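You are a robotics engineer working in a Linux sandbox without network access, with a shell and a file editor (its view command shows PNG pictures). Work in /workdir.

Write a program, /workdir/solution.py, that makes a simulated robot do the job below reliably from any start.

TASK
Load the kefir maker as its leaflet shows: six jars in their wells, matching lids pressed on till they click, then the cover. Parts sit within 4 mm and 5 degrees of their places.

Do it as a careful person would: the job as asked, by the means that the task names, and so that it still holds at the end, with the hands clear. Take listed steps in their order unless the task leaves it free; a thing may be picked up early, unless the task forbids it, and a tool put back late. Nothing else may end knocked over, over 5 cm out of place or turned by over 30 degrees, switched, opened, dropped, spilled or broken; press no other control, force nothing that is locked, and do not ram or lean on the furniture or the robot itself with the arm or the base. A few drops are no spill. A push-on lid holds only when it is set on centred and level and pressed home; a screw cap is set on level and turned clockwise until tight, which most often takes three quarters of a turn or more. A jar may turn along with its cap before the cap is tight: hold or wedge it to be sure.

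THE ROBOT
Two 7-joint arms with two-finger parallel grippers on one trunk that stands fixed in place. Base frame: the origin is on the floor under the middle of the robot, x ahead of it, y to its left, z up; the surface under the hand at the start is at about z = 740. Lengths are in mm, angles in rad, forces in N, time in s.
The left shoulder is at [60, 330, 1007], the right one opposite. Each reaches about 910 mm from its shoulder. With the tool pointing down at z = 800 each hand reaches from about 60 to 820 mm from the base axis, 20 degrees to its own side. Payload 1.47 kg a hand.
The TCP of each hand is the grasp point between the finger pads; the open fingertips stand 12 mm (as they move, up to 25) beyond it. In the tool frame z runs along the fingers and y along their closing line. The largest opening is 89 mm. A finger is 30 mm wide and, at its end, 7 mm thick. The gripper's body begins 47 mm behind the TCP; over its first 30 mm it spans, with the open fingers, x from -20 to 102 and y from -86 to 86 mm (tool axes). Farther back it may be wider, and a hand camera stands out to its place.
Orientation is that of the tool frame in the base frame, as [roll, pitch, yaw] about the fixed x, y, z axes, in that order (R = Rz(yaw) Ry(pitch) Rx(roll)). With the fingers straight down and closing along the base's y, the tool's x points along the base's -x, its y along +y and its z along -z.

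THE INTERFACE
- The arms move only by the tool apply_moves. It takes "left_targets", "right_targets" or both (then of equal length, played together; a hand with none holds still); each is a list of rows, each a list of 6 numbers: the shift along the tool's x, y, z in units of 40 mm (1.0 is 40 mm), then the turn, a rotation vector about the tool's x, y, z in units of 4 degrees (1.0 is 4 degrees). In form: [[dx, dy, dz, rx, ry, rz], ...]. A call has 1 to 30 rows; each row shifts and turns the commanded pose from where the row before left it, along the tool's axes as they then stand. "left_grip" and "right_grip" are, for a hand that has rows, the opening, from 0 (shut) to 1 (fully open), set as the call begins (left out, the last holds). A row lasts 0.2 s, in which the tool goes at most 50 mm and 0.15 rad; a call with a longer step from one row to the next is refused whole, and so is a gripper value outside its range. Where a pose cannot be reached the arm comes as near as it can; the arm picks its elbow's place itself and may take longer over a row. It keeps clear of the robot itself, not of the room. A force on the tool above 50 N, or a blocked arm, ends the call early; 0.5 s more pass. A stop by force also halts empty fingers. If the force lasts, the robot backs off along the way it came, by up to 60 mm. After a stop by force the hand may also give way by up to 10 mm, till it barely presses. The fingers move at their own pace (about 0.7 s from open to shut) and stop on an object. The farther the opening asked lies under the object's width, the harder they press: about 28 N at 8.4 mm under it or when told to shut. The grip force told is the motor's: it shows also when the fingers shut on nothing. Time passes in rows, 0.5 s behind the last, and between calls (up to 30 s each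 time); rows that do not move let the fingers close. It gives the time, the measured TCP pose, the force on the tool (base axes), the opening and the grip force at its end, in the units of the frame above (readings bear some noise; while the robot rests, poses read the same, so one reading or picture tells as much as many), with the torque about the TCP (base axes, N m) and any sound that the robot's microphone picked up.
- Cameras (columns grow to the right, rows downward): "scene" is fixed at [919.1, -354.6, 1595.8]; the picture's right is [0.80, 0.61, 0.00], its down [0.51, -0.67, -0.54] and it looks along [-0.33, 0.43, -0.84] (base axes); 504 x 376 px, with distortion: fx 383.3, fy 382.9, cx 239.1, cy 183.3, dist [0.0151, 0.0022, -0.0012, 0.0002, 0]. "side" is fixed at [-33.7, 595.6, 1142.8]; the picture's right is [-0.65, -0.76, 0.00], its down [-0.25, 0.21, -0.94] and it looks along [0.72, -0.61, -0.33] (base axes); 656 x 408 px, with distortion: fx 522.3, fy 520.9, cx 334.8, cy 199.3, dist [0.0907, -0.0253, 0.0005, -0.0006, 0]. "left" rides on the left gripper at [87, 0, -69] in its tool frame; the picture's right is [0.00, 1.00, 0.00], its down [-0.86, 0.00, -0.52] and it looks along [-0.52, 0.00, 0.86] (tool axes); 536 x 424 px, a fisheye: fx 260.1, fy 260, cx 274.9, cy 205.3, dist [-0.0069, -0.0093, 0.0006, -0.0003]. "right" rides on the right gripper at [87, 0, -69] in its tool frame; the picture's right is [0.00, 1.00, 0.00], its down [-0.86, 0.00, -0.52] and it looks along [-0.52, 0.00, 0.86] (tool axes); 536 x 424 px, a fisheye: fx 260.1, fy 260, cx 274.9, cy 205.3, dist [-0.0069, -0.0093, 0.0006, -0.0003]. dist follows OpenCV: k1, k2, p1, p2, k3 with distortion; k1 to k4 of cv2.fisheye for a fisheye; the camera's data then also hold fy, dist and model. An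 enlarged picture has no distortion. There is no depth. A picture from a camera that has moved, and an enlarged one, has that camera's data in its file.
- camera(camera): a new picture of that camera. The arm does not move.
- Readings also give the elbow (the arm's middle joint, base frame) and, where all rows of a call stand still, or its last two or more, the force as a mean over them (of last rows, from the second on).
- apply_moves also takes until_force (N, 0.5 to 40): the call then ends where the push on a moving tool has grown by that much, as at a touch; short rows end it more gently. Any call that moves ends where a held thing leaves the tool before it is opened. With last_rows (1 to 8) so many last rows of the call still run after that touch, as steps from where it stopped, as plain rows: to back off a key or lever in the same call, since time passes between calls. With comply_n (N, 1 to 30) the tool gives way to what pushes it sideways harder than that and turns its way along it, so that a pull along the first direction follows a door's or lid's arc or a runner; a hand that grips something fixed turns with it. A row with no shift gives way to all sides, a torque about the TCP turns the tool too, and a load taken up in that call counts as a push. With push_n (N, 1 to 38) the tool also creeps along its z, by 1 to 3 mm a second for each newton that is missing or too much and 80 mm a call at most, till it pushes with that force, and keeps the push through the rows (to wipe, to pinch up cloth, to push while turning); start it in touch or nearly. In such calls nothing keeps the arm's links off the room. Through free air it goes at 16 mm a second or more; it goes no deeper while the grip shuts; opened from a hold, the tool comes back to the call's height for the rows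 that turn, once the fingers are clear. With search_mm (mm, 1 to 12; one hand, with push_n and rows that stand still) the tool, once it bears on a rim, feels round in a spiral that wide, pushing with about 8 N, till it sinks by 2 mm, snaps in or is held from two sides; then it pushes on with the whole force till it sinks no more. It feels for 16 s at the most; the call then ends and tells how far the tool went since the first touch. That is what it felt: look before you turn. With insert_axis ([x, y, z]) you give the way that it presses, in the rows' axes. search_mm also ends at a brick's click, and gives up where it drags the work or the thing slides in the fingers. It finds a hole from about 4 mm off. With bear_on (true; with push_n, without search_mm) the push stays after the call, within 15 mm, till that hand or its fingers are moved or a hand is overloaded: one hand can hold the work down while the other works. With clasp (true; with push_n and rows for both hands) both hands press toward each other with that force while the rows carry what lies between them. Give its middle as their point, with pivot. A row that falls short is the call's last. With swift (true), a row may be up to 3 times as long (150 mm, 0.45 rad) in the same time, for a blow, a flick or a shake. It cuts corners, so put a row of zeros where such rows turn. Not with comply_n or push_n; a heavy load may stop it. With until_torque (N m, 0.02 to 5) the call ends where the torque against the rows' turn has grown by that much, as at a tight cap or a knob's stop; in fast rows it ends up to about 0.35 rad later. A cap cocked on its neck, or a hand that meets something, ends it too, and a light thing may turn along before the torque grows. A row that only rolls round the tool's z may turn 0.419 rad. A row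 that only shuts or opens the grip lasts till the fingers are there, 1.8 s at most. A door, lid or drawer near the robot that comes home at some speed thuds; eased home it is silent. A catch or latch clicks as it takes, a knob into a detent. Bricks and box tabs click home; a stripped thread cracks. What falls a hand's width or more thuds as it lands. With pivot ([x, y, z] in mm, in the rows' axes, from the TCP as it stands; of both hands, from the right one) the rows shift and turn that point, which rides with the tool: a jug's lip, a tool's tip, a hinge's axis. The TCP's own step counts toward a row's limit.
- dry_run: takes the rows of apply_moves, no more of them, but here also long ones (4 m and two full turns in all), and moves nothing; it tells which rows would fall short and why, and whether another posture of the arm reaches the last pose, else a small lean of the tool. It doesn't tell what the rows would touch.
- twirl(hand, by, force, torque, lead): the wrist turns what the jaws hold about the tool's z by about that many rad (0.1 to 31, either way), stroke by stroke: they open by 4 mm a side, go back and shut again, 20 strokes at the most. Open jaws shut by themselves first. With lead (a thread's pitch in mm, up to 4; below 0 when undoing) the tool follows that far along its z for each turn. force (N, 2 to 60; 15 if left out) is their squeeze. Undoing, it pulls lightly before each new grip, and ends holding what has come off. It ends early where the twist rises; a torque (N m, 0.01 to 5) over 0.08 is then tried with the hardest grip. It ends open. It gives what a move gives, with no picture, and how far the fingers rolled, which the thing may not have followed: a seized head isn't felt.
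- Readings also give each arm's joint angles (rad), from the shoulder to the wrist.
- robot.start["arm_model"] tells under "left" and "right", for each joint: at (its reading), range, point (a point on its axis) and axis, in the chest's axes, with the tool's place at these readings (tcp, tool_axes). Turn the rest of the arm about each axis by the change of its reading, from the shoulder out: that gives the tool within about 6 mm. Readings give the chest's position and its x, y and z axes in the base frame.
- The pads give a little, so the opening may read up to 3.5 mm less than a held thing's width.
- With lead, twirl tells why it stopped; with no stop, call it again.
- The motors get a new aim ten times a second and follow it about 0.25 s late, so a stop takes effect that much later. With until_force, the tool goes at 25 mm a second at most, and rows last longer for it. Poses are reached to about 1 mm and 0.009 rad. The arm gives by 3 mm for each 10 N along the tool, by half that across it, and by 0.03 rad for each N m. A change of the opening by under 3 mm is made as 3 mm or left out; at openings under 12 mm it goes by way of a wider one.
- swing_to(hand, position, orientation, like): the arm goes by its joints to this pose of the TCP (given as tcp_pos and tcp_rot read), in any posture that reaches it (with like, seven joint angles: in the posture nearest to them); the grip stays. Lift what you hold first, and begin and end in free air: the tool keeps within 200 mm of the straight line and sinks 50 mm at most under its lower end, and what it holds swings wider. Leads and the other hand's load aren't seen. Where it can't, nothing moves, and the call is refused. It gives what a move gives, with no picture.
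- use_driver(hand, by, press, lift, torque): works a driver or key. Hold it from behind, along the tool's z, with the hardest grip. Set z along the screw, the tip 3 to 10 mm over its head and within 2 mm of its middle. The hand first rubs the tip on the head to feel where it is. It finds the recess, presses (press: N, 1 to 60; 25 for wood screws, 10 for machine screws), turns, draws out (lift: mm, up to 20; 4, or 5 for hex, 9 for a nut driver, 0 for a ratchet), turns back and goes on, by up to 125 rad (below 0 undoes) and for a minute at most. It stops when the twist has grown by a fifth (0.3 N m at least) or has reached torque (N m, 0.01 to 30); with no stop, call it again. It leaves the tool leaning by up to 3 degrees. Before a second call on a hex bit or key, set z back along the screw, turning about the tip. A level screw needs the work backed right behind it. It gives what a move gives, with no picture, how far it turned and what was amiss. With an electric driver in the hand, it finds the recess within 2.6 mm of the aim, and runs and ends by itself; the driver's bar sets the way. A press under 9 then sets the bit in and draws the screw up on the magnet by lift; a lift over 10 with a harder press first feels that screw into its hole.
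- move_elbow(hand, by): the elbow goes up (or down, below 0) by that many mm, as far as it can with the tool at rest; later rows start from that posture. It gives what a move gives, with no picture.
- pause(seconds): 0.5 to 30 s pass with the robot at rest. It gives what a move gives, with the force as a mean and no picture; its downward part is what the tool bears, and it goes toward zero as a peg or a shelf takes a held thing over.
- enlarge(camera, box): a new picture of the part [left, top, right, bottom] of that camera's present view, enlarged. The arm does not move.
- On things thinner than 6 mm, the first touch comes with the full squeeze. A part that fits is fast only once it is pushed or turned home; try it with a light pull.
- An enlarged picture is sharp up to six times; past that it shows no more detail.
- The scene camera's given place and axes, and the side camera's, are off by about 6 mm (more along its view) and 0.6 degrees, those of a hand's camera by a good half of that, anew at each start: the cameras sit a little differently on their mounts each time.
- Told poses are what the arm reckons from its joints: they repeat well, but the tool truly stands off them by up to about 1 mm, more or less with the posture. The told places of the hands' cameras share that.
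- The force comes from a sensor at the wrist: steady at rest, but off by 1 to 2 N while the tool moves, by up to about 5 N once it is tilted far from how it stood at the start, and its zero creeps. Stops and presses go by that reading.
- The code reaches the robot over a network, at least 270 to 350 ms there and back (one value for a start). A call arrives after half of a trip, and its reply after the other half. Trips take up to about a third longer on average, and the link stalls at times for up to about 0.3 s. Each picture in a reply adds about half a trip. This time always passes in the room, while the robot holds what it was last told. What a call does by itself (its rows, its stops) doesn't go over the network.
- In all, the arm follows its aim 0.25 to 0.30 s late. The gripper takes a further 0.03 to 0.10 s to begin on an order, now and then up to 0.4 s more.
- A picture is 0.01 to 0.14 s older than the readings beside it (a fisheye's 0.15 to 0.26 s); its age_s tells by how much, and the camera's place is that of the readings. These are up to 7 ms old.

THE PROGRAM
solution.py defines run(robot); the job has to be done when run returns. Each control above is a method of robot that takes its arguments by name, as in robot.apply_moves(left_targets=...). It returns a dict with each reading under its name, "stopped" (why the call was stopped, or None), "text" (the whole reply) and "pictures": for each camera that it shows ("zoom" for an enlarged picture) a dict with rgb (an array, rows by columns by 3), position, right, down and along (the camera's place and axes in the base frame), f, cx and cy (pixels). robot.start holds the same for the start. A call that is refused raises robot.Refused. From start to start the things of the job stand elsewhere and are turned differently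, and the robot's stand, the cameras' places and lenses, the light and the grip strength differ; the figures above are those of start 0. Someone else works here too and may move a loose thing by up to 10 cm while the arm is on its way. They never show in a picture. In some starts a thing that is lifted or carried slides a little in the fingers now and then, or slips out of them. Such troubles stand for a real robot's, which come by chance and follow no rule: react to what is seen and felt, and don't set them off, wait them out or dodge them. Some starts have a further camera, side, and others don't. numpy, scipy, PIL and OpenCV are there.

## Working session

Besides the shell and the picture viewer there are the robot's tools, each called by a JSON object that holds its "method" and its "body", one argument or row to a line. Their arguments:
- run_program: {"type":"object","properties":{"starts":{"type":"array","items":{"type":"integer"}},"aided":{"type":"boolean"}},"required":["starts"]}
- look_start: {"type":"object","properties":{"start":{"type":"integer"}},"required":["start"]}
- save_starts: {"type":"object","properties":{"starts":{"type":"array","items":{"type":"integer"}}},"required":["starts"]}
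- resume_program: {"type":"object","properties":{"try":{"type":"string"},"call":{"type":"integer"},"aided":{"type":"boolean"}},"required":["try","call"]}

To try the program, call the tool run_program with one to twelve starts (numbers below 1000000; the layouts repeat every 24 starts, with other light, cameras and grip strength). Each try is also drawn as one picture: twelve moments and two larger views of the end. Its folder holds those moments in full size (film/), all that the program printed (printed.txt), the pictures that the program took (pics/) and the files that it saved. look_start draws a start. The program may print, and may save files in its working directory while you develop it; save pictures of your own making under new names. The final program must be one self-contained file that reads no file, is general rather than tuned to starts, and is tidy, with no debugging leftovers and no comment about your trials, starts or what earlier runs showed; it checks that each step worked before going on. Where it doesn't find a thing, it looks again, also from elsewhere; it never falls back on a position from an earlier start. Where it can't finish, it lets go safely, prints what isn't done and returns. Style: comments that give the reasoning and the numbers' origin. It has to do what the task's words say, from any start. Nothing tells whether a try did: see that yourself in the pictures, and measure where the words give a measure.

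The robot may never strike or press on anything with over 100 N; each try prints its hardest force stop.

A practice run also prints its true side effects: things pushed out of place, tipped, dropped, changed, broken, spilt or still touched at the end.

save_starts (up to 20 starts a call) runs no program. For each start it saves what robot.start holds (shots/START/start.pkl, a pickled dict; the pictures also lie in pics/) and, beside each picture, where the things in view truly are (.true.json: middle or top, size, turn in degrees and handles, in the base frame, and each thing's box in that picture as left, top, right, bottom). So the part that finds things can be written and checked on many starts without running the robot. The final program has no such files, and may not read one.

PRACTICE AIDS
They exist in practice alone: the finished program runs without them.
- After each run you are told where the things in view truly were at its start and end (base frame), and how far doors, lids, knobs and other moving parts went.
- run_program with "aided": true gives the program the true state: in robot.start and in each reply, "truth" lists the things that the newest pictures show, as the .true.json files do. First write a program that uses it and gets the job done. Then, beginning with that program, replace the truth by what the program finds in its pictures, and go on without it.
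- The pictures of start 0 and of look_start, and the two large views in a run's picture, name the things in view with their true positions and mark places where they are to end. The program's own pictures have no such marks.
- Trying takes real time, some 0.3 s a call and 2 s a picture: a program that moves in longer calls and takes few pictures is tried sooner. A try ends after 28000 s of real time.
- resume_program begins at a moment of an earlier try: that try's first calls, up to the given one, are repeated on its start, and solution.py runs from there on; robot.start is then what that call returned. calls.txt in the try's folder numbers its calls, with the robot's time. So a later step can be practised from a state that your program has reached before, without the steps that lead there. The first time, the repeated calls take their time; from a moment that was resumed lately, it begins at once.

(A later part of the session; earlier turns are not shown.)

```bash
cd /workdir && ls && cat build.sh && wc -l src/* core.py && cat src/c_arm.py
```

```text
ba0.py
build.sh
col.py
core.py
dc.py
dev_drop.py
dev_slip.py
dev_survey.py
dev_truth.py
dev_wrap.py
dev_x.py
dv.py
e1.py
e2.py
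e3.py
e4.py
e5.py
e6.py
e7.py
e8.py
ed.py
exp1.py
exp2.py
exp3.py
exp4.py
exp5.py
f1.py
lg.sh
lib0.py
mont.py
pics
runs
sh.py
shots
slip.sh
solution.py
src
src_v1
src_v2
start0
t1.py
t2.py
t3.py
t4.py
t5.py
t6.py
t7.py
t8.py
t9.py
tr.py
v
#!/bin/sh
cat src/a_base.py src/b_view.py src/b2_find.py src/b3_stray.py src/c_arm.py src/d_plan.py src/d_job.py > core.py
   200 src/a_base.py
   180 src/b2_find.py
   130 src/b3_stray.py
   292 src/b_view.py
   235 src/c_arm.py
   365 src/d_job.py
   193 src/d_plan.py
  1595 core.py
  3190 total

# -------------------------------------------------------------------------------------------------------- arms

ROW_MM, ROW_RAD = 40.0, np.radians(4.0)     # the units of a row, from the interface
ROW_TURN = 0.14                             # a row may turn 0.15 rad


def tool_axes(yaw, tilt):
    """Fingers down with the camera on the side `yaw`, then swung toward that side by `tilt` (the camera rises)."""
    x = heading(yaw)
    y = np.cross(-UP, x)
    return rotation(y * tilt) @ np.column_stack([x, y, -UP])


class Pose(Frame):
    """A pose of the tool. Its yaw is not wrapped, so a path between two poses turns the way the wrist can."""

    def __init__(self, pos, spin, tilt=0.0):
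        super().__init__(pos, tool_axes(spin, tilt))
        self.spin, self.tilt = spin, tilt

    def shifted(self, by):
        return Pose(self.pos + by, self.spin, self.tilt)

    def at_height(self, z):
        return self.shifted(UP * (z - self.pos[2]))

    def toward(self, other, share):
        return Pose(self.pos + share * (other.pos - self.pos), self.spin + share * (other.spin - self.spin),
                    self.tilt + share * (other.tilt - self.tilt))


def gripping(spot, width, spin, tilt):
    """The tool pose that grips a round part on its middle line, with the fingers' lowest corner level with a spot on it.

    That line runs through the pad's middle when the tool is upright, and ever nearer to its lowest corner as it
    tilts, where the pad covers most of it.
    """
    tip = tip_length(width)
    cos, sin = np.cos(tilt), np.sin(tilt)
    ahead = tip * sin - PAD_HALF_WIDTH * cos * tilt / np.radians(50.0)
    return Pose(spot - ahead * heading(spin) + (tip * cos + PAD_HALF_WIDTH * abs(sin)) * UP, spin, tilt)


def holding(part, spin, tilt):
    """The tool pose that holds an upright part."""
    return gripping(part.frame.outer(UP * part.kind.tip_z), part.kind.width, spin, tilt)


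def pressing(spot, spin, tilt):
    """The tool pose whose fingertips, nearly shut, bear on a spot: flat if it is upright, else with their low edge."""
    corner = [-PAD_HALF_WIDTH * (tilt > 0.05), 0.0, tip_length(PRESS_OPENING)]
    return Pose(spot - tool_axes(spin, tilt) @ corner, spin, tilt)


class Link:
    """The robot, with its latest readings and whether a lid's snap was heard."""

    def __init__(self, robot):
        self.robot = robot
        self.last = robot.start
        self.snapped = False

    def ask(self, control, **order):
        try:
            reply = getattr(self.robot, control)(**order)
        except self.robot.Refused as refusal:
            raise Trouble(f"the robot refused: {refusal}") from refusal
        self.snapped |= "snap" in str(reply.get("heard"))
        return reply

    def move(self, control, **order):
        """Returns why the move was stopped, or None."""
        self.last = self.ask(control, **order)
        return self.last["stopped"]


class Arm:
    """One arm with its gripper and camera."""

    def __init__(self, link, name):
        self.link, self.name = link, name
        self.side = 1 if name == "left" else -1
        start = link.robot.start
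        joints = np.array(start["arm_model"][name]["point"])
        self.shoulder = np.array(start["chest position"]) + joints[0]
        self.span = np.linalg.norm(joints[3] - joints[0]) + np.linalg.norm(joints[4] - joints[3])
        self.mount = self.tool.inverse() @ camera_frame(start["pictures"][name])
        self.calibrated = False
        self.aim = None
        self.take_aim_from_readings()

    def read(self, what):
        return self.link.last[f"{self.name}_{what}"]

    @property
    def tool(self):
        return Frame(self.read("tcp_pos"), Rotation.from_euler("xyz", self.read("tcp_rot")).as_matrix())

    def outward(self, pos):
        """The direction from the shoulder to a place; with the camera on that side the wrist is in mid-range."""
        return float(np.arctan2(pos[1] - self.shoulder[1], pos[0] - self.shoulder[0]))

    def pose_of(self, frame):
        """The Pose nearest to a frame; the last joint tells which way round the wrist is wound."""
        wound = self.outward(frame.pos) + self.side * self.read("joint angles")[6]
        y = frame.axes[:, 1]
        spin = wound + wrap(np.arctan2(y[0], -y[1]) - wound)
        return Pose(frame.pos, spin, float(np.arcsin(np.clip(frame.axes[2, 0], -1, 1))))

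    def take_aim_from_readings(self):
        self.aim = self.tool

    @property
    def pose(self):
        return self.pose_of(self.aim)

    def slack(self, pose):
        """How much the arm has left to stretch at a pose. The wrist lies 247 mm behind the TCP and 76 mm aside."""
        back = pose.pos - 247.0 * pose.axes[:, 2] - self.shoulder
        along = back @ pose.axes[:, 2]
        return self.span - np.hypot(along, np.sqrt(max(back @ back - along ** 2, 0.0)) - 76.0)

    def steps(self, poses, pace):
        """The frames that the rows pass on the way through the poses, easing in and out of each leg."""
        frames, here = [], self.pose
        for pose in poses:
            swing = np.hypot(pose.spin - here.spin, pose.tilt - here.tilt)
            need = max(np.linalg.norm(pose.pos - here.pos) / pace, swing / ROW_TURN)
            shares = [1.0] if need <= 1 else [0.35, 0.7] + [1.0] * max(0, int(np.ceil(need - 2.1))) + [0.7, 0.35]
            frames += [here.toward(pose, share) for share in np.cumsum(shares) / np.sum(shares)]
            here = pose
        return frames

    def rows(self, frames):
        rows = []
        for before, after in zip([self.aim] + frames, frames):
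            step = before.inverse() @ after
            rows.append([*map(float, step.pos / ROW_MM),
                         *map(float, Rotation.from_matrix(step.axes).as_rotvec() / ROW_RAD)])
        return rows

    def can_follow(self, poses):
        """Ask the robot whether the poses are in reach, one after the other."""
        frames, here = [], self.pose
        for pose in poses:
            count = 1 + int(abs(pose.spin - here.spin) / 0.8)
            frames += [here.toward(pose, (i + 1) / count) for i in range(count)]
            here = pose
        try:
            return "fall short" not in self.link.ask("dry_run", **{f"{self.name}_targets": self.rows(frames)})["text"]
        except Trouble:
            return False

    def unwind(self):
        """Swing the joints into the plain posture, elbow on top, with the tool staying where it is.

        Left to itself the arm winds up its shoulder from move to move, till its elbow hangs low over the table.
        """
        angles = Rotation.from_matrix(self.aim.axes).as_euler("xyz")
        self.link.move("swing_to", hand=self.name, position=self.aim.pos.tolist(), orientation=angles.tolist(),
                       like=[-self.side * self.outward(self.aim.pos), 0.1, 0.0, 1.8, 0.0, 1.3, 0.0])
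        self.take_aim_from_readings()

    def play(self, frames, opening=None, **options):
        """Send rows, 30 to a call; returns why they were stopped, or None."""
        if opening is not None:
            options[f"{self.name}_grip"] = float(opening / MAX_OPENING)
        for first in range(0, len(frames), 30):
            batch = frames[first:first + 30]
            stopped = self.link.move("apply_moves", **{f"{self.name}_targets": self.rows(batch)}, **options)
            if stopped:
                self.aim = self.stop_on([self.aim] + batch)
                return stopped
            self.aim = batch[-1]
        return None

    def stop_on(self, frames):
        """After a stop the commanded pose lies on the rows' line, as far along as the tool got."""
        tool = self.tool
        if all(np.allclose(frame.axes, frames[0].axes, atol=0.01) for frame in frames):
            line = unit(frames[-1].pos - frames[0].pos)
            spot = frames[0].pos + line * (line @ (tool.pos - frames[0].pos))
            if np.linalg.norm(spot - tool.pos) < 2.5:
                return Frame(spot, frames[-1].axes)
        return tool

    def move(self, *poses, pace=40.0, opening=None):
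        """Go through free air; a last row at rest lets the arm settle before it is read."""
        for way in (poses, poses[-1:]):
            frames = self.steps(way, pace)
            stopped = self.play(frames + frames[-1:], opening)
            if stopped:
                raise Trouble(f"the {self.name} arm stopped: {stopped}")
            if np.linalg.norm(self.read("contact_force")) > 15.0:
                raise Trouble(f"the {self.name} arm met something")
            miss = np.linalg.norm(self.tool.pos - self.aim.pos)
            if miss < 3.0:
                return
            self.take_aim_from_readings()
        raise Trouble(f"the {self.name} arm fell short by {miss:.0f} mm")

    def feel(self, pose, force, pace=4.0):
        """Go slowly to a pose, but stop at a touch of that force; returns whether it touched."""
        here = self.pose
        count = max(1, int(np.ceil(np.linalg.norm(pose.pos - here.pos) / pace)))
        stopped = self.play([here.toward(pose, (i + 1) / count) for i in range(count)], until_force=force)
        if stopped and "as much as was asked" not in stopped:
            raise Trouble(f"the {self.name} arm stopped: {stopped}")
        if not stopped and np.linalg.norm(self.tool.pos - pose.pos) > 8.0:
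            self.take_aim_from_readings()
            raise Trouble(f"the {self.name} arm fell short")
        return bool(stopped)

    def search(self, force, width):
        """Bear down on what is under the held part and feel round in a spiral till the part sinks in."""
        down = [float(share) for share in -UP @ self.aim.axes]
        self.play([self.aim] * 3, push_n=force, search_mm=width, insert_axis=down)
        self.take_aim_from_readings()

    def wake(self):
        """After a stop: a row at rest, which takes up a stop that is still due and brings fresh readings."""
        self.play([self.aim])

    def grip(self, opening):
        """A row that only works the grip lasts till the fingers are there."""
        self.play([self.aim], opening)

    def holds(self):
        """The grip force shows also when the fingers have shut on nothing. No part is thinner than 15 mm."""
        return self.read("opening") > 10.0 and self.read("grasp_force") > 8.0

    def look(self):
        picture = self.link.ask("camera", camera=self.name)["pictures"][self.name]
        return View(picture, self.tool, self.mount, self.read("opening"))
```

```bash
cd /workdir && cat src/a_base.py src/d_plan.py
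```

```text
"""Load the kefir maker as its leaflet shows.

Seen from the maker's labelled side, the leaflet puts the cherry (pink) jars in the left pair of wells, the plain
(white) ones in the middle and the apricot (yellow) ones on the right, in that order; then each jar gets the lid of
its colour, then the cover goes on.

Everything is found with the two hand cameras. Each part is looked at again just before it is gripped, and it is
measured in the fingers, together with the maker, just before it is set down, so errors of the arm cancel.
Lengths are in mm, forces in N and angles in rad.
"""
from collections import Counter
from contextlib import suppress
from copy import copy
from dataclasses import dataclass, replace
from functools import lru_cache
from itertools import product

import cv2
import numpy as np
from scipy.spatial.transform import Rotation

TABLE = 740.0                       # height of the table top, from the task's description
HANDS = ("left", "right")
COLOURS = ("pink", "white", "yellow")   # the leaflet's order of the jars, which is also left to right

# The maker, measured on the part. Its frame: origin on the table under its middle, x along it, label toward -y.
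BODY_HALF = np.array([122.0, 86.0])     # the white body
DECK_HALF = np.array([113.2, 77.15])    # the green deck
BODY_CORNER, DECK_CORNER = 25.0, 18.5
LEDGE_Z, DECK_Z = 47.0, 55.0            # the cover sits on the ledge, round the deck
WELL_PITCH, WELL_RADIUS = 72.0, 27.0
WELL_FLOOR_Z = 18.0
WELLS = [(colour, np.array([(i - 1) * WELL_PITCH, side * WELL_PITCH / 2]))
         for i, colour in enumerate(COLOURS) for side in (1, -1)]

# The cover, measured on the part. Its frame: origin in the middle of its open underside, x along it.
COVER_HALF = np.array([118.3, 82.3])
COVER_CORNER = 20.0
COVER_ROOF_Z = 58.0


@dataclass(frozen=True)
class Kind:
    """What a kind of part measures, and how it is handled. Heights count from its foot."""
    name: str
    width: float        # where it is gripped
    height: float
    top_radius: float   # the disc by which it is known in a picture: the kefir, the lid's top, the knob's head
    top_z: float
    grip_z: float       # the spot on its axis by which it is taken if it has fallen
    tip_z: float        # height of the fingers' lowest corner
    seat_z: float       # height of its foot over the table once it is in place
    entry: float        # how far over its seat it first meets what takes it
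    opening: float      # to reach for it and to let it go: little to spare, for its neighbours may be near


# A seated jar stands 37 mm deep, so the fingers end 7 mm over the deck. A lid is gripped 3 mm clear of the table,
# the cover's knob 5 mm clear of the roof. A lid sinks 12 mm over the jar's neck, the cover 8 mm over the deck.
JAR = Kind("jar", width=52.0, height=71.0, top_radius=21.35, top_z=68.4, grip_z=35.5, tip_z=44.0,
           seat_z=WELL_FLOOR_Z, entry=37.0, opening=62.0)
LID = Kind("lid", width=54.0, height=15.0, top_radius=26.67, top_z=14.7, grip_z=7.5, tip_z=3.0,
           seat_z=WELL_FLOOR_Z + 59.0, entry=12.0, opening=63.0)
COVER = Kind("cover", width=28.0, height=84.0, top_radius=13.5, top_z=82.0, grip_z=76.0, tip_z=63.0,
             seat_z=LEDGE_Z, entry=8.0, opening=50.0)

UP = np.array([0.0, 0.0, 1.0])


class Trouble(Exception):
    """A step did not go as planned; the job looks again and tries anew."""


# ---------------------------------------------------------------------------------------------------- geometry

def rotation(vector):
    return Rotation.from_rotvec(vector).as_matrix()


def turn(yaw):
    return rotation(UP * yaw)


def heading(yaw):
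    return np.array([np.cos(yaw), np.sin(yaw), 0.0])


RING = np.array([heading(a) for a in (np.arange(24) + 0.5) * np.pi / 12])


def wrap(angle, period=2 * np.pi):
    return (angle + period / 2) % period - period / 2


def unit(vectors):
    return vectors / (np.linalg.norm(vectors, axis=-1, keepdims=True) + 1e-12)


def apart(a, b):
    """Distance between two places, seen from above."""
    return float(np.linalg.norm(np.asarray(a)[:2] - np.asarray(b)[:2]))


def ramp(values, low, high):
    return np.clip((values - low) / (high - low), 0.0, 1.0)


def box_distance(xy, half, corner):
    """Signed distance of points from a rectangle with round corners."""
    over = np.abs(xy) - (half - corner)
    return np.linalg.norm(np.maximum(over, 0), axis=-1) + np.minimum(over.max(axis=-1), 0) - corner


class Frame:
    """A rigid placement: where a body's origin lies and how its axes stand."""

    def __init__(self, pos, axes=None):
        self.pos = np.array(pos, float)
        self.axes = np.eye(3) if axes is None else axes

    @property
    def yaw(self):
        return float(np.arctan2(self.axes[1, 0], self.axes[0, 0]))

    @property
    def lean(self):
        return float(np.arccos(np.clip(self.axes[2, 2], -1, 1)))

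    def outer(self, points):
        return np.asarray(points) @ self.axes.T + self.pos

    def inner(self, points):
        return (np.asarray(points) - self.pos) @ self.axes

    def __matmul__(self, other):
        return Frame(self.outer(other.pos), self.axes @ other.axes)

    def inverse(self):
        return Frame(-self.pos @ self.axes, self.axes.T)

    def nudged(self, step):
        """Shifted by step[:3] and turned about its own origin by step[3:], both in the outer axes."""
        return Frame(self.pos + step[:3], rotation(step[3:]) @ self.axes)


def maker_distance(maker, points):
    """How far points lie outside of the maker."""
    local = maker.inner(points)
    return np.maximum(box_distance(local[..., :2], BODY_HALF, BODY_CORNER), local[..., 2] - DECK_Z)


class Part:
    """A jar, a lid or the cover, and where its foot was last seen."""

    def __init__(self, kind, colour, frame):
        self.kind, self.colour, self.frame = kind, colour, frame

    @property
    def top(self):
        return self.frame.outer(UP * self.kind.top_z)

    @property
    def grip(self):
        return self.frame.outer(UP * self.kind.grip_z)

    @property
    def bottom(self):
        return float(self.skin()[:, 2].min())

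    def shifted(self, by):
        return Part(self.kind, self.colour, Frame(self.frame.pos + by, self.frame.axes))

    def turned_over(self):
        axes = self.frame.axes * [1, -1, -1]
        return Part(self.kind, self.colour, Frame(self.grip - self.kind.grip_z * axes[:, 2], axes))

    def on_its_side(self):
        """Tipped about its lowest point till its axis is level."""
        axis, pivot = self.frame.axes[:, 2], min(self.skin(), key=lambda point: point[2])
        tip = rotation(unit(np.cross(UP, axis)) * (np.pi / 2 - self.frame.lean))
        return Part(self.kind, self.colour, Frame(pivot, tip) @ Frame(-pivot) @ self.frame)

    def skin(self):
        """Points round its foot and its top."""
        top = foot = RING * self.kind.width / 2
        if self.kind is COVER:
            foot = np.clip(RING * 138.0, [*-COVER_HALF, 0.0], [*COVER_HALF, 0.0])       # 138: out to its round corners
        return self.frame.outer(np.vstack([foot, top + UP * self.kind.height]))

    def distance(self, points):
        """How far points lie outside of it."""
        local = self.frame.inner(points)
        beyond = np.abs(local[..., 2] - self.kind.height / 2) - self.kind.height / 2
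        gap = np.maximum(np.hypot(local[..., 0], local[..., 1]) - self.kind.width / 2, beyond)
        if self.kind is COVER:
            gap = np.minimum(gap, np.maximum(box_distance(local[..., :2], COVER_HALF, COVER_CORNER),
                                             local[..., 2] - COVER_ROOF_Z))
        return gap

    def __str__(self):
        return "cover" if self.kind is COVER else f"{self.colour} {self.kind.name}"


# ---------------------------------------------------------------------------------------------------- planning

CLEAR_Z = TABLE + 106.0     # whatever travels keeps over this: a lidded jar in its well ends 92 mm up
SIGHT_BACK = 78.0           # so far short of its seat, a held part doesn't hide the seat from the camera
NEAR_X = 320.0              # the table ends not far behind this, so nothing is to be carried nearer
WRIST_RANGE = 2.15          # how far the tool may spin from the outward direction
MAX_PLANS = 24              # so many are put to the robot before a part is given up
SPINS = np.radians(np.arange(-210, 211, 7.5))
TILTS = np.radians([0, 10, 20, 30, 38, 46])         # a tilted tool reaches farther
SWINGS = np.radians(np.arange(-40, 71, 10))         # till the camera would meet the table, or else the wrist


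@dataclass(eq=False)
class Seat:
    """A place in the maker for one part. A lid's is done only once it has clicked."""
    kind: Kind
    colour: str
    xy: np.ndarray
    done: bool = False

    def part(self, maker):
        """The part as it stands once it is in this seat."""
        return Part(self.kind, self.colour, maker @ Frame([*self.xy, self.kind.seat_z]))


@dataclass
class Plan:
    """Which arm takes which part where, how it stands at either end, and how wide it opens."""
    cost: float
    arm: Arm
    part: Part
    grasp: Pose
    opening: float
    goal: Part = None
    drop: Pose = None


def hover(pose):
    """The pose raised till the open fingers, which end up to 28 mm under the TCP, are clear of everything."""
    return pose.shifted(UP * max(CLEAR_Z + 30.0 - pose.pos[2], 40.0))


def carried(pose, part):
    """The pose raised till the held part is clear of everything."""
    return pose.shifted(UP * max(CLEAR_Z - part.bottom, 16.0))


def sighting(pose, part):
    """From where the camera sees both the held part and its seat. The cover can be seen through."""
    return carried(pose, part).shifted(-heading(pose.spin) * (0.0 if part.kind is COVER else SIGHT_BACK))


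def cheapest(plans, count=1):
    return sorted((plan for plan in plans if plan.cost < np.inf), key=lambda plan: plan.cost)[:count]


class Planner:
    """Chooses grips by the room that they leave round the gripper and by the arm's comfort.

    A cost of 10 stands for a slight flaw, such as a gap of 8 mm or a tilt of 20 degrees; infinity rules a grip out.
    """

    def __init__(self, maker, parts, room, failed):
        self.maker, self.parts, self.room, self.failed = maker, parts, room, failed

    def strain(self, arm, part, pose, opening, way):
        """The cost of standing at a part in this pose and of passing the poses of that way."""
        twist = abs(pose.spin - arm.outward(pose.pos))
        if twist > WRIST_RANGE:
            return np.inf
        slack = min(map(arm.slack, [pose, hover(pose), way]))
        if slack < 12.0:
            return np.inf
        points = pose.outer(gripper_points(opening))
        to_maker = maker_distance(self.maker, points)
        to_others = [other.distance(points).min() for other in self.parts if 10.0 < apart(other.top, part.top) < 380.0]
        if min(points[:, 2].min() - TABLE, to_maker.min(), part.distance(points).min(), *to_others) < 2.5:
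            return np.inf
        gap = min([14.0, *to_maker[points[:, 2] < TABLE + DECK_Z], *to_others])     # the deck's height is sure
        return 0.3 * (14.0 - gap) ** 2 + 0.2 * max(50.0 - slack, 0.0) + 2.0 * twist

    def grasp(self, arm, part, pose, opening):
        """The first half of a plan. Things that the job doesn't know may stand near, so room that was seen empty
        is preferred; and a grip that came to nothing is not repeated while there is another."""
        cost = self.strain(arm, part, pose, opening, carried(pose, part))
        if cost < np.inf:
            points = pose.outer(gripper_points(opening))
            cost += 60.0 * np.mean(~self.room.empty(points[points[:, 2] < max(TABLE + 130.0, pose.pos[2])]))
            cost += sum(20.0 * np.cos(pose.spin - old.grasp.spin) ** 4 + 8.0 * (old.arm is arm)
                        for old in self.failed if apart(old.part.grip, part.grip) < 25.0)
        return Plan(cost, arm, part, pose, opening)

    def drop(self, arm, goal, pose, opening):
        """The cost of the second half."""
        way = sighting(pose, goal)
        return self.strain(arm, goal, pose, opening, way) + 0.3 * max(NEAR_X - way.pos[0], 0.0)

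    @staticmethod
    def joined(half, cost, goal, drop):
        return replace(half, cost=half.cost + cost + 3.0 * abs(drop.spin - half.grasp.spin), goal=goal, drop=drop)

    def loadings(self, arms, parts, goals):
        """For each arm, tilt, part and goal the best plan; the same tilt at both ends keeps the part upright."""
        plans = []
        for arm, tilt, part in product(arms, TILTS, parts):
            opening = part.kind.opening
            halves = cheapest((self.grasp(arm, part, holding(part, spin, tilt), opening) for spin in SPINS), len(SPINS))
            for goal in goals if halves else []:
                @lru_cache
                def drop_at(spin):
                    drop = holding(goal, spin, tilt)
                    return self.drop(arm, goal, drop, opening) + 30.0 * tilt, goal, drop

                # The cover is the only part whose yaw matters; it fits either way round.
                turns = wrap(goal.frame.yaw - part.frame.yaw, np.pi) + np.pi * np.arange(-1, 2)
                plans += cheapest(self.joined(half, *drop_at(spin)) for half in halves
                                  for spin in (half.grasp.spin + turns if part.kind is COVER else SPINS))
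        return plans

    def seizures(self, arm, part, tilt):
        """The ways to grip a part that lies anyhow, the deep and wide ones being cheaper. The fingers close along
        the table: across its axis, so that a swing of the hand rights it, or else on its two ends.

        A lid that leans in a gap can only be had by its ends; the closing fingers then tip it up on its edge.
        """
        kind, axis = part.kind, part.frame.axes[:, 2]
        for spin in SPINS:
            closing = heading(spin + np.pi / 2)
            across, along = abs(axis @ closing), abs(axis @ heading(spin))
            if across < 0.17:
                held, width, span = part, kind.width, kind.width
                spots = [part.grip - UP * under for under in (12.0, 4.5)]
                if part.frame.lean < 0.3:
                    spots = [part.frame.outer(UP * kind.tip_z)]
            elif along < 0.17 and across > (0.55 if kind is LID else 0.96):
                held, width = part.on_its_side(), kind.height
                middle = held.grip + 0.4 * closing * (closing @ (part.grip - held.grip))
                spots = [middle - UP * under for under in (12.0, -5.0, -11.0, -14.0)]
                span = 2.0 * np.abs((part.skin() - middle) @ closing).max()
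            else:
                continue
            for (shallow, spot), (tight, spare) in product(enumerate(spots), enumerate((16.0, 8.0))):
                half = self.grasp(arm, part, gripping(spot, width, spin, tilt), min(span + spare, MAX_OPENING))
                flaws = 15.0 * (shallow + tight) + 60.0 * min(across, along) + 10.0 * abs(tilt)
                yield replace(half, cost=half.cost + flaws, part=held)

    def free_spots(self, part):
        """A few places on the table, well apart, with the most room round them."""
        points = grid(WORK_MIDDLE, WORK_HALF, 10.0, TABLE + 8.0)
        space = 10.0 * cv2.distanceTransform(np.uint8(self.free(points)), cv2.DIST_L2, 5)
        space *= (np.abs(points[..., :2] - [560.0, 0.0]) < [190.0, 350.0]).all(axis=-1)     # where the hands are nimble
        spots = []
        while len(spots) < 6 and space.max() > (95.0 if part.kind is COVER else 55.0):
            spots.append(points[best(space)] - UP * 8.0)
            space *= np.linalg.norm(points - spots[-1], axis=-1) > 70.0
        return spots

    def free(self, points):
        gaps = [maker_distance(self.maker, points)] + [part.distance(points) for part in self.parts]
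        return self.room.empty(points) & (np.min(gaps, axis=0) > 0)

    def rescues(self, arms, part):
        """Plans that set a part on a free spot: upright if one swing of the hand gets it so, else on its side, else
        as it lay. An upturned lid takes two."""
        spots, options, plans = self.free_spots(part), [], []
        for arm, tilt in product(arms, SWINGS):
            ways = {}
            for half in cheapest(self.seizures(arm, part, tilt), 1000):
                held = half.grasp.inverse() @ half.part.frame
                ways.setdefault(tuple(np.round(1.5 * held.axes[:, 2])), (half, held))
            for (half, held), swung in product(ways.values(), SWINGS):
                lean = (Pose(UP, 0.0, swung) @ held).lean
                if lean < 0.35 or abs(lean - np.pi / 2) < 0.3 or lean > 2.9:
                    options.append((replace(half, cost=half.cost + 80.0 * lean + 10.0 * abs(swung)), held, swung))
        for half, held, swung in sorted(options, key=lambda option: option[0].cost):
            plans += cheapest(self.set_down(half, held, Pose(spot, spin, swung)) for spot in spots for spin in SPINS[::3])
            if len(plans) == MAX_PLANS:
                break
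        return plans

    def set_down(self, half, held, pose):
        """The plan that ends with the tool turned as in this pose and the part on the table at the pose's place."""
        goal = Part(half.part.kind, half.part.colour, pose @ held)
        by = pose.pos - [*goal.grip[:2], goal.bottom]
        goal, drop = goal.shifted(by), pose.shifted(by)
        cost = self.drop(half.arm, goal, drop, half.opening) + 0.02 * apart(goal.grip, half.part.grip)
        if cost < np.inf:
            round_it = goal.grip + 1.2 * (goal.skin() - goal.grip)
            round_it[:, 2] = TABLE + 8.0
            cost += self.grasp(half.arm, goal, drop, half.opening).cost if self.free(round_it).all() else np.inf
        return self.joined(half, cost, goal, drop)
```

```bash
cd /workdir && cat src/d_job.py
```

```text
# --------------------------------------------------------------------------------------------------------- job

NADIR = np.radians(30.0)    # at this tilt the hand's camera looks straight down
SURVEY = [(400.0, 250.0), (620.0, 230.0), (500.0, 30.0)]    # for the left hand; between them they see its half
TOUCH, PUSH, SNAP = 6.0, 14.0, 26.0     # to feel, to seat a jar or the cover, and for a lid, which snaps at 20 N
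MAX_ATTEMPTS = 24


class Job:
    def __init__(self, robot):
        self.link = Link(robot)
        self.arms = [Arm(self.link, name) for name in HANDS]
        self.out = list(self.arms)      # the arms that are over the table
        self.seats = [Seat(kind, colour, xy) for kind in (JAR, LID) for colour, xy in WELLS]
        self.seats.append(Seat(COVER, "green", np.zeros(2)))
        self.maker = self.room = None
        self.loose = []
        self.in_hand = None             # the plan whose part is in the fingers
        self.failed = []                # the plans that came to nothing

    @property
    def open_seats(self):
        return [seat for seat in self.seats if not seat.done]

    @property
    def seated(self):
        return [seat.part(self.maker) for seat in self.seats if seat.done]

    @property
    def planner(self):
        return Planner(self.maker, self.loose + self.seated, self.room, self.failed)

    def work(self):
        for attempt in range(MAX_ATTEMPTS):
            try:
                self.empty_hands()
                self.take_stock(attempt)
                while self.open_seats:
                    self.load_next()
                return
            except Trouble as trouble:
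                print(f"Looking again, for {trouble}.")

    # Only one arm is over the table at a time.

    def way_to(self, arm, pose):
        """Up, across and down to a pose, with empty fingers."""
        top = max(arm.pose.pos[2], TABLE + 150.0)
        if pose.pos[2] > top:
            return [arm.pose.at_height(top), pose]
        return [arm.pose.at_height(top), pose.at_height(min(top, pose.pos[2] + 60.0)), pose]

    def park(self, arm):
        aside = Pose([400.0, arm.side * 450.0, TABLE + 310.0], -arm.side * 0.3, 0.3)
        arm.move(arm.pose.at_height(max(arm.pose.pos[2], TABLE + 210.0)), aside)
        self.out.remove(arm)

    def make_way(self, arm):
        for other in [other for other in self.out if other is not arm]:
            self.park(other)

    def go(self, arm, pose, opening=MAX_OPENING):
        self.make_way(arm)
        self.out = [arm]
        arm.move(*self.way_to(arm, pose), opening=opening)

    def make_ready(self, arm):
        """Begin each errand from the same posture, high over the arm's own side, where the upper arm stands upright."""
        pos = [540.0, arm.side * 280.0, TABLE + 300.0]
        if apart(arm.aim.pos, pos) > 3.0:
            self.go(arm, Pose(pos, arm.outward(pos), 0.0))
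            with suppress(Trouble):
                arm.unwind()

    def look_from(self, arm, pos, spin=None, tilt=NADIR):
        """A picture from a place, or from as near to it as the arm gets."""
        outward = arm.outward(pos)
        pose = Pose(pos, outward if spin is None else spin, tilt)
        while arm.slack(pose) < 25.0:
            pose = pose.shifted(-10.0 * heading(outward))
        self.go(arm, pose)
        return arm.look()

    # Taking stock

    def take_stock(self, attempt):
        """Look over the whole table, from other places at each attempt, and find everything anew."""
        aside = 40.0 * heading(2.4 * attempt) * (attempt > 0)
        arms, views = sorted(self.arms, key=lambda arm: (arm not in self.out, arm.side)), {}
        for arm in arms:
            self.make_ready(arm)
            views[arm] = [self.look_from(arm, aside + [x, arm.side * y, TABLE + 300.0], spin=0.0) for x, y in SURVEY]
        survey = [view for arm in arms for view in views[arm]]
        maker = spot_maker(survey)
        for arm in reversed(arms):
            if not arm.calibrated:
                self.calibrate(arm, views[arm], maker)
        maker = self.face_label(maker)
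        if self.maker is None or apart(maker.pos, self.maker.pos) > 8.0 or abs(wrap(maker.yaw - self.maker.yaw)) > 0.1:
            self.maker = maker
        self.maker = fit_maker(survey, self.maker, self.seated, 10.0) or self.maker
        self.room = Room(survey)
        self.check_seats(survey)
        wanted = Counter((seat.kind, seat.colour) for seat in self.open_seats)
        # A part that has balked twice doesn't stand as it seems to: it counts as fallen.
        self.loose = [part for part in find_parts(survey, self.maker, wanted)
                      if sum(apart(plan.part.grip, part.grip) < 10.0 for plan in self.failed) < 2]
        for kind, colour in wanted - Counter((part.kind, part.colour) for part in self.loose):
            self.fetch_stray(survey, kind, colour)

    def calibrate(self, arm, survey, maker):
        """Close views of the deck with the hand spun far either way fix the camera's mount, as do the far ones."""
        outward = arm.outward(maker.pos)
        close = [self.look_from(arm, maker.pos + UP * height, outward + spin, 0.0)
                 for spin, height in ((-1.8, 160.0), (0.0, 200.0), (1.8, 160.0))]
        arm.mount, arm.calibrated = fit_mount(close + survey, maker), True
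        for view in survey:
            view.mount = arm.mount

    def face_label(self, maker):
        """The maker's frame with the label toward -y. Nobody turns it round, so that is looked for only once."""
        flipped = Frame(maker.pos, maker.axes @ turn(np.pi))
        if self.maker is not None:
            return maker if abs(wrap(maker.yaw - self.maker.yaw)) < np.pi / 2 else flipped
        posts = [(arm, maker.outer([along, side * 200.0, 190.0]))
                 for arm in self.arms for side in (-1, 1) for along in (0.0, 60.0, -60.0)]
        posts.sort(key=lambda post: apart(post[1], [420.0, post[0].side * 150.0]) + 150.0 * (post[0] not in self.out))
        for arm, pos in posts[:6]:
            side = label_side([self.look_from(arm, pos - 40.0 * heading(arm.outward(pos)))], maker)
            if side:
                return maker if side < 0 else flipped
        raise Trouble("the maker's label is not to be seen")

    def check_seats(self, views):
        """A jar or the cover that was given up may have come to its place all the same."""
        for seat in self.open_seats:
            part = seat.part(self.maker)
            if seat.kind is JAR:
                seat.done = spot_top(views, part, 4.0, seat.colour)[1] > FOUND
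            elif self.open_seats == [seat]:
                seat.done = seat.kind is COVER and sits(views, part)

    # What has fallen

    def fetch_stray(self, survey, kind, colour):
        """Look for a missing part in any pose, from afar and then from four sides, and stand it up on the table."""
        known = self.loose + self.seated
        for guess in spot_strays(survey, kind, colour, self.maker, known)[:3]:
            arm = self.arms[int(guess.grip[1] < 0)]
            self.make_ready(arm)
            over, outward = np.array([*guess.grip[:2], TABLE + 195.0]), arm.outward(guess.grip)
            views = [self.look_from(arm, over + ahead * heading(outward + spin), outward + spin, tilt)
                     for spin, ahead, tilt in ((-1.6, 40.0, 0.0), (0.0, -40.0, NADIR), (0.0, -130.0, 0.8), (1.6, 40.0, 0.0))]
            part = measure_stray(views, guess)
            if part and has_room(part, known):
                self.set_aside(part)

    def set_aside(self, part):
        """Bring a part to a free spot, if a hand can. Then it has to be found anew, for it may tip or roll."""
        plan = self.choose(self.planner.rescues(self.arms, part))
        if plan is None:
            return
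        arm = plan.arm
        self.failed.append(plan)
        self.go(arm, hover(plan.grasp), plan.opening)
        self.descend(plan, leeway=6.0)
        self.take_hold(plan)
        arm.move(carried(plan.grasp, part), carried(plan.drop, plan.goal), plan.drop.shifted(UP * 20.0), pace=25.0)
        arm.feel(plan.drop.shifted(-UP * 15.0), TOUCH, pace=3.0)
        self.let_go(plan)
        raise Trouble(f"the {part} had to be set down anew")

    # Loading

    def load_next(self):
        """The leaflet's next step. Within a step (two jars of a colour, or all the lids) the order is free."""
        first = self.open_seats[0]
        step = [seat for seat in self.open_seats
                if seat.kind is first.kind and (seat.kind is LID or seat.colour == first.colour)]
        balking = []
        for colour in dict.fromkeys(seat.colour for seat in step):
            seats = [seat for seat in step if seat.colour == colour]
            parts = [part for part in self.loose if (part.kind, part.colour) == (first.kind, colour)]
            goals = [seat.part(self.maker) for seat in seats]
            plan = self.choose(self.planner.loadings(self.arms, parts, goals))
            if plan:
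                return self.load(plan, seats[goals.index(plan.goal)])
            balking += parts
        for part in balking[:1]:    # it is too far off or hemmed in: shift it, or else a neighbour
            for thing in sorted(self.loose, key=lambda thing: thing.distance(part.grip))[:3]:
                self.set_aside(thing)
        raise Trouble(f"no {first.part(self.maker)} can be brought to its place")

    def choose(self, plans):
        """The cheapest plan that the robot agrees it can follow, if any. A change of arms costs a little."""
        for plan in sorted(plans, key=lambda plan: plan.cost + 6.0 * (plan.arm not in self.out))[:MAX_PLANS]:
            self.make_ready(plan.arm)
            way = self.way_to(plan.arm, hover(plan.grasp))
            way += [plan.grasp, carried(plan.grasp, plan.part), sighting(plan.drop, plan.goal), plan.drop]
            if plan.arm.can_follow(way):
                return plan
        return None

    def load(self, plan, seat):
        self.failed.append(plan)    # till it has worked
        held = self.pick(plan)
        self.link.snapped = False
        try:
            self.place(plan, seat, held)
            if seat.kind is LID:
                self.press(plan.goal)
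            seat.done = True
        finally:    # a lid may snap home already as it is set on, and then never again
            seat.done |= seat.kind is LID and self.link.snapped
        self.failed.pop()
        self.loose.remove(plan.part)
        print(f"The {plan.part} is in place.")

    def pick(self, plan):
        """Grip an upright part; returns its frame in the tool's. It is looked for from above, and again between the
        open fingers, for someone may move it meanwhile."""
        arm = plan.arm
        self.go(arm, hover(plan.grasp), plan.opening)
        view = arm.look()
        part = measure([view], plan.part, 12.0)
        if part is None:
            raise Trouble(f"the {plan.part} is not where it was")
        if part.kind is LID and hollow(view, part):
            raise Trouble(f"the {part} lies upside down")
        plan.grasp = holding(part, plan.grasp.spin, plan.grasp.tilt)
        if apart(plan.grasp.pos, arm.aim.pos) > 3.0:
            arm.move(hover(plan.grasp))
        self.descend(plan, leeway=0.0)
        part = measure([arm.look()], part, 5.0)
        if part is None:
            raise Trouble(f"the {plan.part} is not between the fingers")
        self.take_hold(plan)
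        held = arm.tool.inverse() @ part.frame
        held.pos[1] = 0.0       # the fingers centre it
        return held

    def descend(self, plan, leeway):
        """Lower the open fingers by feel. A touch within the leeway is the table's or the deck's."""
        arm = plan.arm
        if arm.feel(plan.grasp, TOUCH, pace=5.0):
            if arm.tool.pos[2] - plan.grasp.pos[2] >= leeway:
                raise Trouble(f"the fingers met something on their way to the {plan.part}")
            arm.move(arm.pose.shifted(UP * 1.5))

    def take_hold(self, plan):
        self.in_hand = plan
        plan.arm.grip(0.0)
        if not plan.arm.holds():
            raise Trouble(f"the grip on the {plan.part} failed")

    def sight(self, view, seat, held):
        """The seat as this view shows it. A lid goes by its jar's top, since the jar has play in its well."""
        maker = fit_maker([view], self.maker, self.seated + ([] if seat.kind is COVER else [held]), 6.0)
        if maker is None:
            raise Trouble("the maker is not where it was")
        goal = seat.part(maker)
        self.maker = Frame([*maker.pos[:2], TABLE], maker.axes)
        if goal.kind is not LID:
            return goal
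        below = UP * (LID.seat_z - JAR.seat_z)
        jar = measure([view], Part(JAR, goal.colour, Frame(goal.frame.pos - below)), 4.0)
        if jar is None:
            self.seats[self.seats.index(seat) - len(WELLS)].done = False
            raise Trouble(f"the {goal.colour} jar doesn't show in its well")
        return Part(LID, goal.colour, Frame(jar.frame.pos + below))

    def place(self, plan, seat, held):
        """Carry the part to its seat, measure both in one picture, set it in, let go and look that it is there."""
        arm, kind = plan.arm, plan.part.kind
        arm.move(carried(plan.grasp, plan.part), sighting(plan.drop, plan.goal), pace=30.0)
        view = arm.look()
        part = measure_held(view, Part(kind, plan.part.colour, view.tool @ held))
        if part is None or not arm.holds():
            raise Trouble(f"the {plan.part} is no longer well in the fingers")
        goal = self.sight(view, seat, part)
        held = view.tool.inverse() @ part.frame
        lean = np.arcsin(part.frame.axes[:, 2] @ heading(plan.drop.spin))
        askew = wrap(goal.frame.yaw - part.frame.yaw, np.pi) if kind is COVER else 0.0
        pose = Pose(plan.drop.pos, plan.drop.spin + askew, plan.drop.tilt + lean * (abs(lean) > 0.025))
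        pose = pose.shifted(goal.frame.pos - (pose @ held).pos)
        arm.move(carried(pose, goal), pose.shifted(UP * (kind.entry + 6.0)), pace=25.0)
        pose = pose.shifted((goal.frame.pos - (arm.tool @ held).pos) * [1, 1, 0])
        arm.move(pose.shifted(UP * (kind.entry + 5.0)))
        self.insert(arm, pose, goal)
        self.let_go(plan)
        if not sits([arm.look()], goal):
            raise Trouble(f"the {goal} doesn't sit right")

    def insert(self, arm, pose, goal):
        """Lower the part by feel to the pose at which it is home. If it lands on a rim, feel round for the way in."""
        def high():
            return arm.tool.pos[2] - pose.pos[2]

        if not arm.feel(pose.shifted(-UP * 14.0), TOUCH, pace=4.0):
            raise Trouble(f"the {goal} met no seat")
        if high() > 5.0:
            arm.feel(pose.shifted(-UP * 25.0), PUSH, pace=3.0)
        if high() > 5.0:
            arm.search(PUSH, 3.0)
        if high() > 5.0:
            raise Trouble(f"the {goal} doesn't go in")

    def press(self, lid):
        """Press a lid home with the fingertips on its middle. Held by its rim, it may slide before it snaps."""
        stances = [(arm, pressing(lid.top, arm.pose.spin, tilt)) for arm in self.out for tilt in TILTS]
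        stances += [(arm, pressing(lid.top, arm.outward(lid.top), tilt)) for arm in self.arms for tilt in TILTS]
        for arm, home in stances:
            above = home.shifted(UP * 20.0)
            if arm.slack(home) > 20.0 and arm.can_follow([*self.way_to(arm, above), home]):
                break
        else:
            raise Trouble(f"no hand can press the {lid}")
        self.go(arm, home.shifted(UP * 8.0), PRESS_OPENING)
        for force in (SNAP, SNAP + 10.0):
            arm.feel(arm.pose.shifted(-UP * 40.0), force, pace=3.0)
            if self.link.snapped:
                break
        arm.move(home.shifted(UP * 40.0), pace=25.0)
        if not self.link.snapped:
            raise Trouble(f"the {lid} did not click")

    def let_go(self, plan):
        plan.arm.grip(plan.opening)
        self.in_hand = None
        plan.arm.move(hover(plan.arm.pose).shifted(UP * 20.0), pace=25.0)

    def empty_hands(self):
        """Set a held part back where it was taken, and draw the open fingers straight up."""
        for arm in self.out:
            arm.wake()
            plan = self.in_hand
            if plan and plan.arm is arm and arm.holds():
                above = carried(plan.grasp, plan.part).shifted(UP * 15.0)
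                with suppress(Trouble):
                    arm.move(arm.pose.at_height(max(above.pos[2], arm.pose.pos[2])), above, pace=25.0)
                arm.feel(arm.pose.at_height(plan.grasp.pos[2] - 8.0), TOUCH, pace=5.0)
                self.let_go(plan)
            arm.move(arm.pose.at_height(max(arm.pose.pos[2], TABLE + 170.0)), pace=25.0)
        self.in_hand = None

    def finish(self):
        """Leave the hands empty and clear, and say what is left undone."""
        try:
            self.empty_hands()
            for arm in list(self.out):
                self.park(arm)
        except Trouble as trouble:
            print(f"The hands may not be clear, for {trouble}.")
        undone = [f"{seat.colour} {seat.kind.name}" for seat in self.open_seats]
        print("Not in place: " + ", ".join(undone) if undone else "The kefir maker is loaded and covered.")


def run(robot):
    job = Job(robot)
    try:
        job.work()
    finally:
        job.finish()
```

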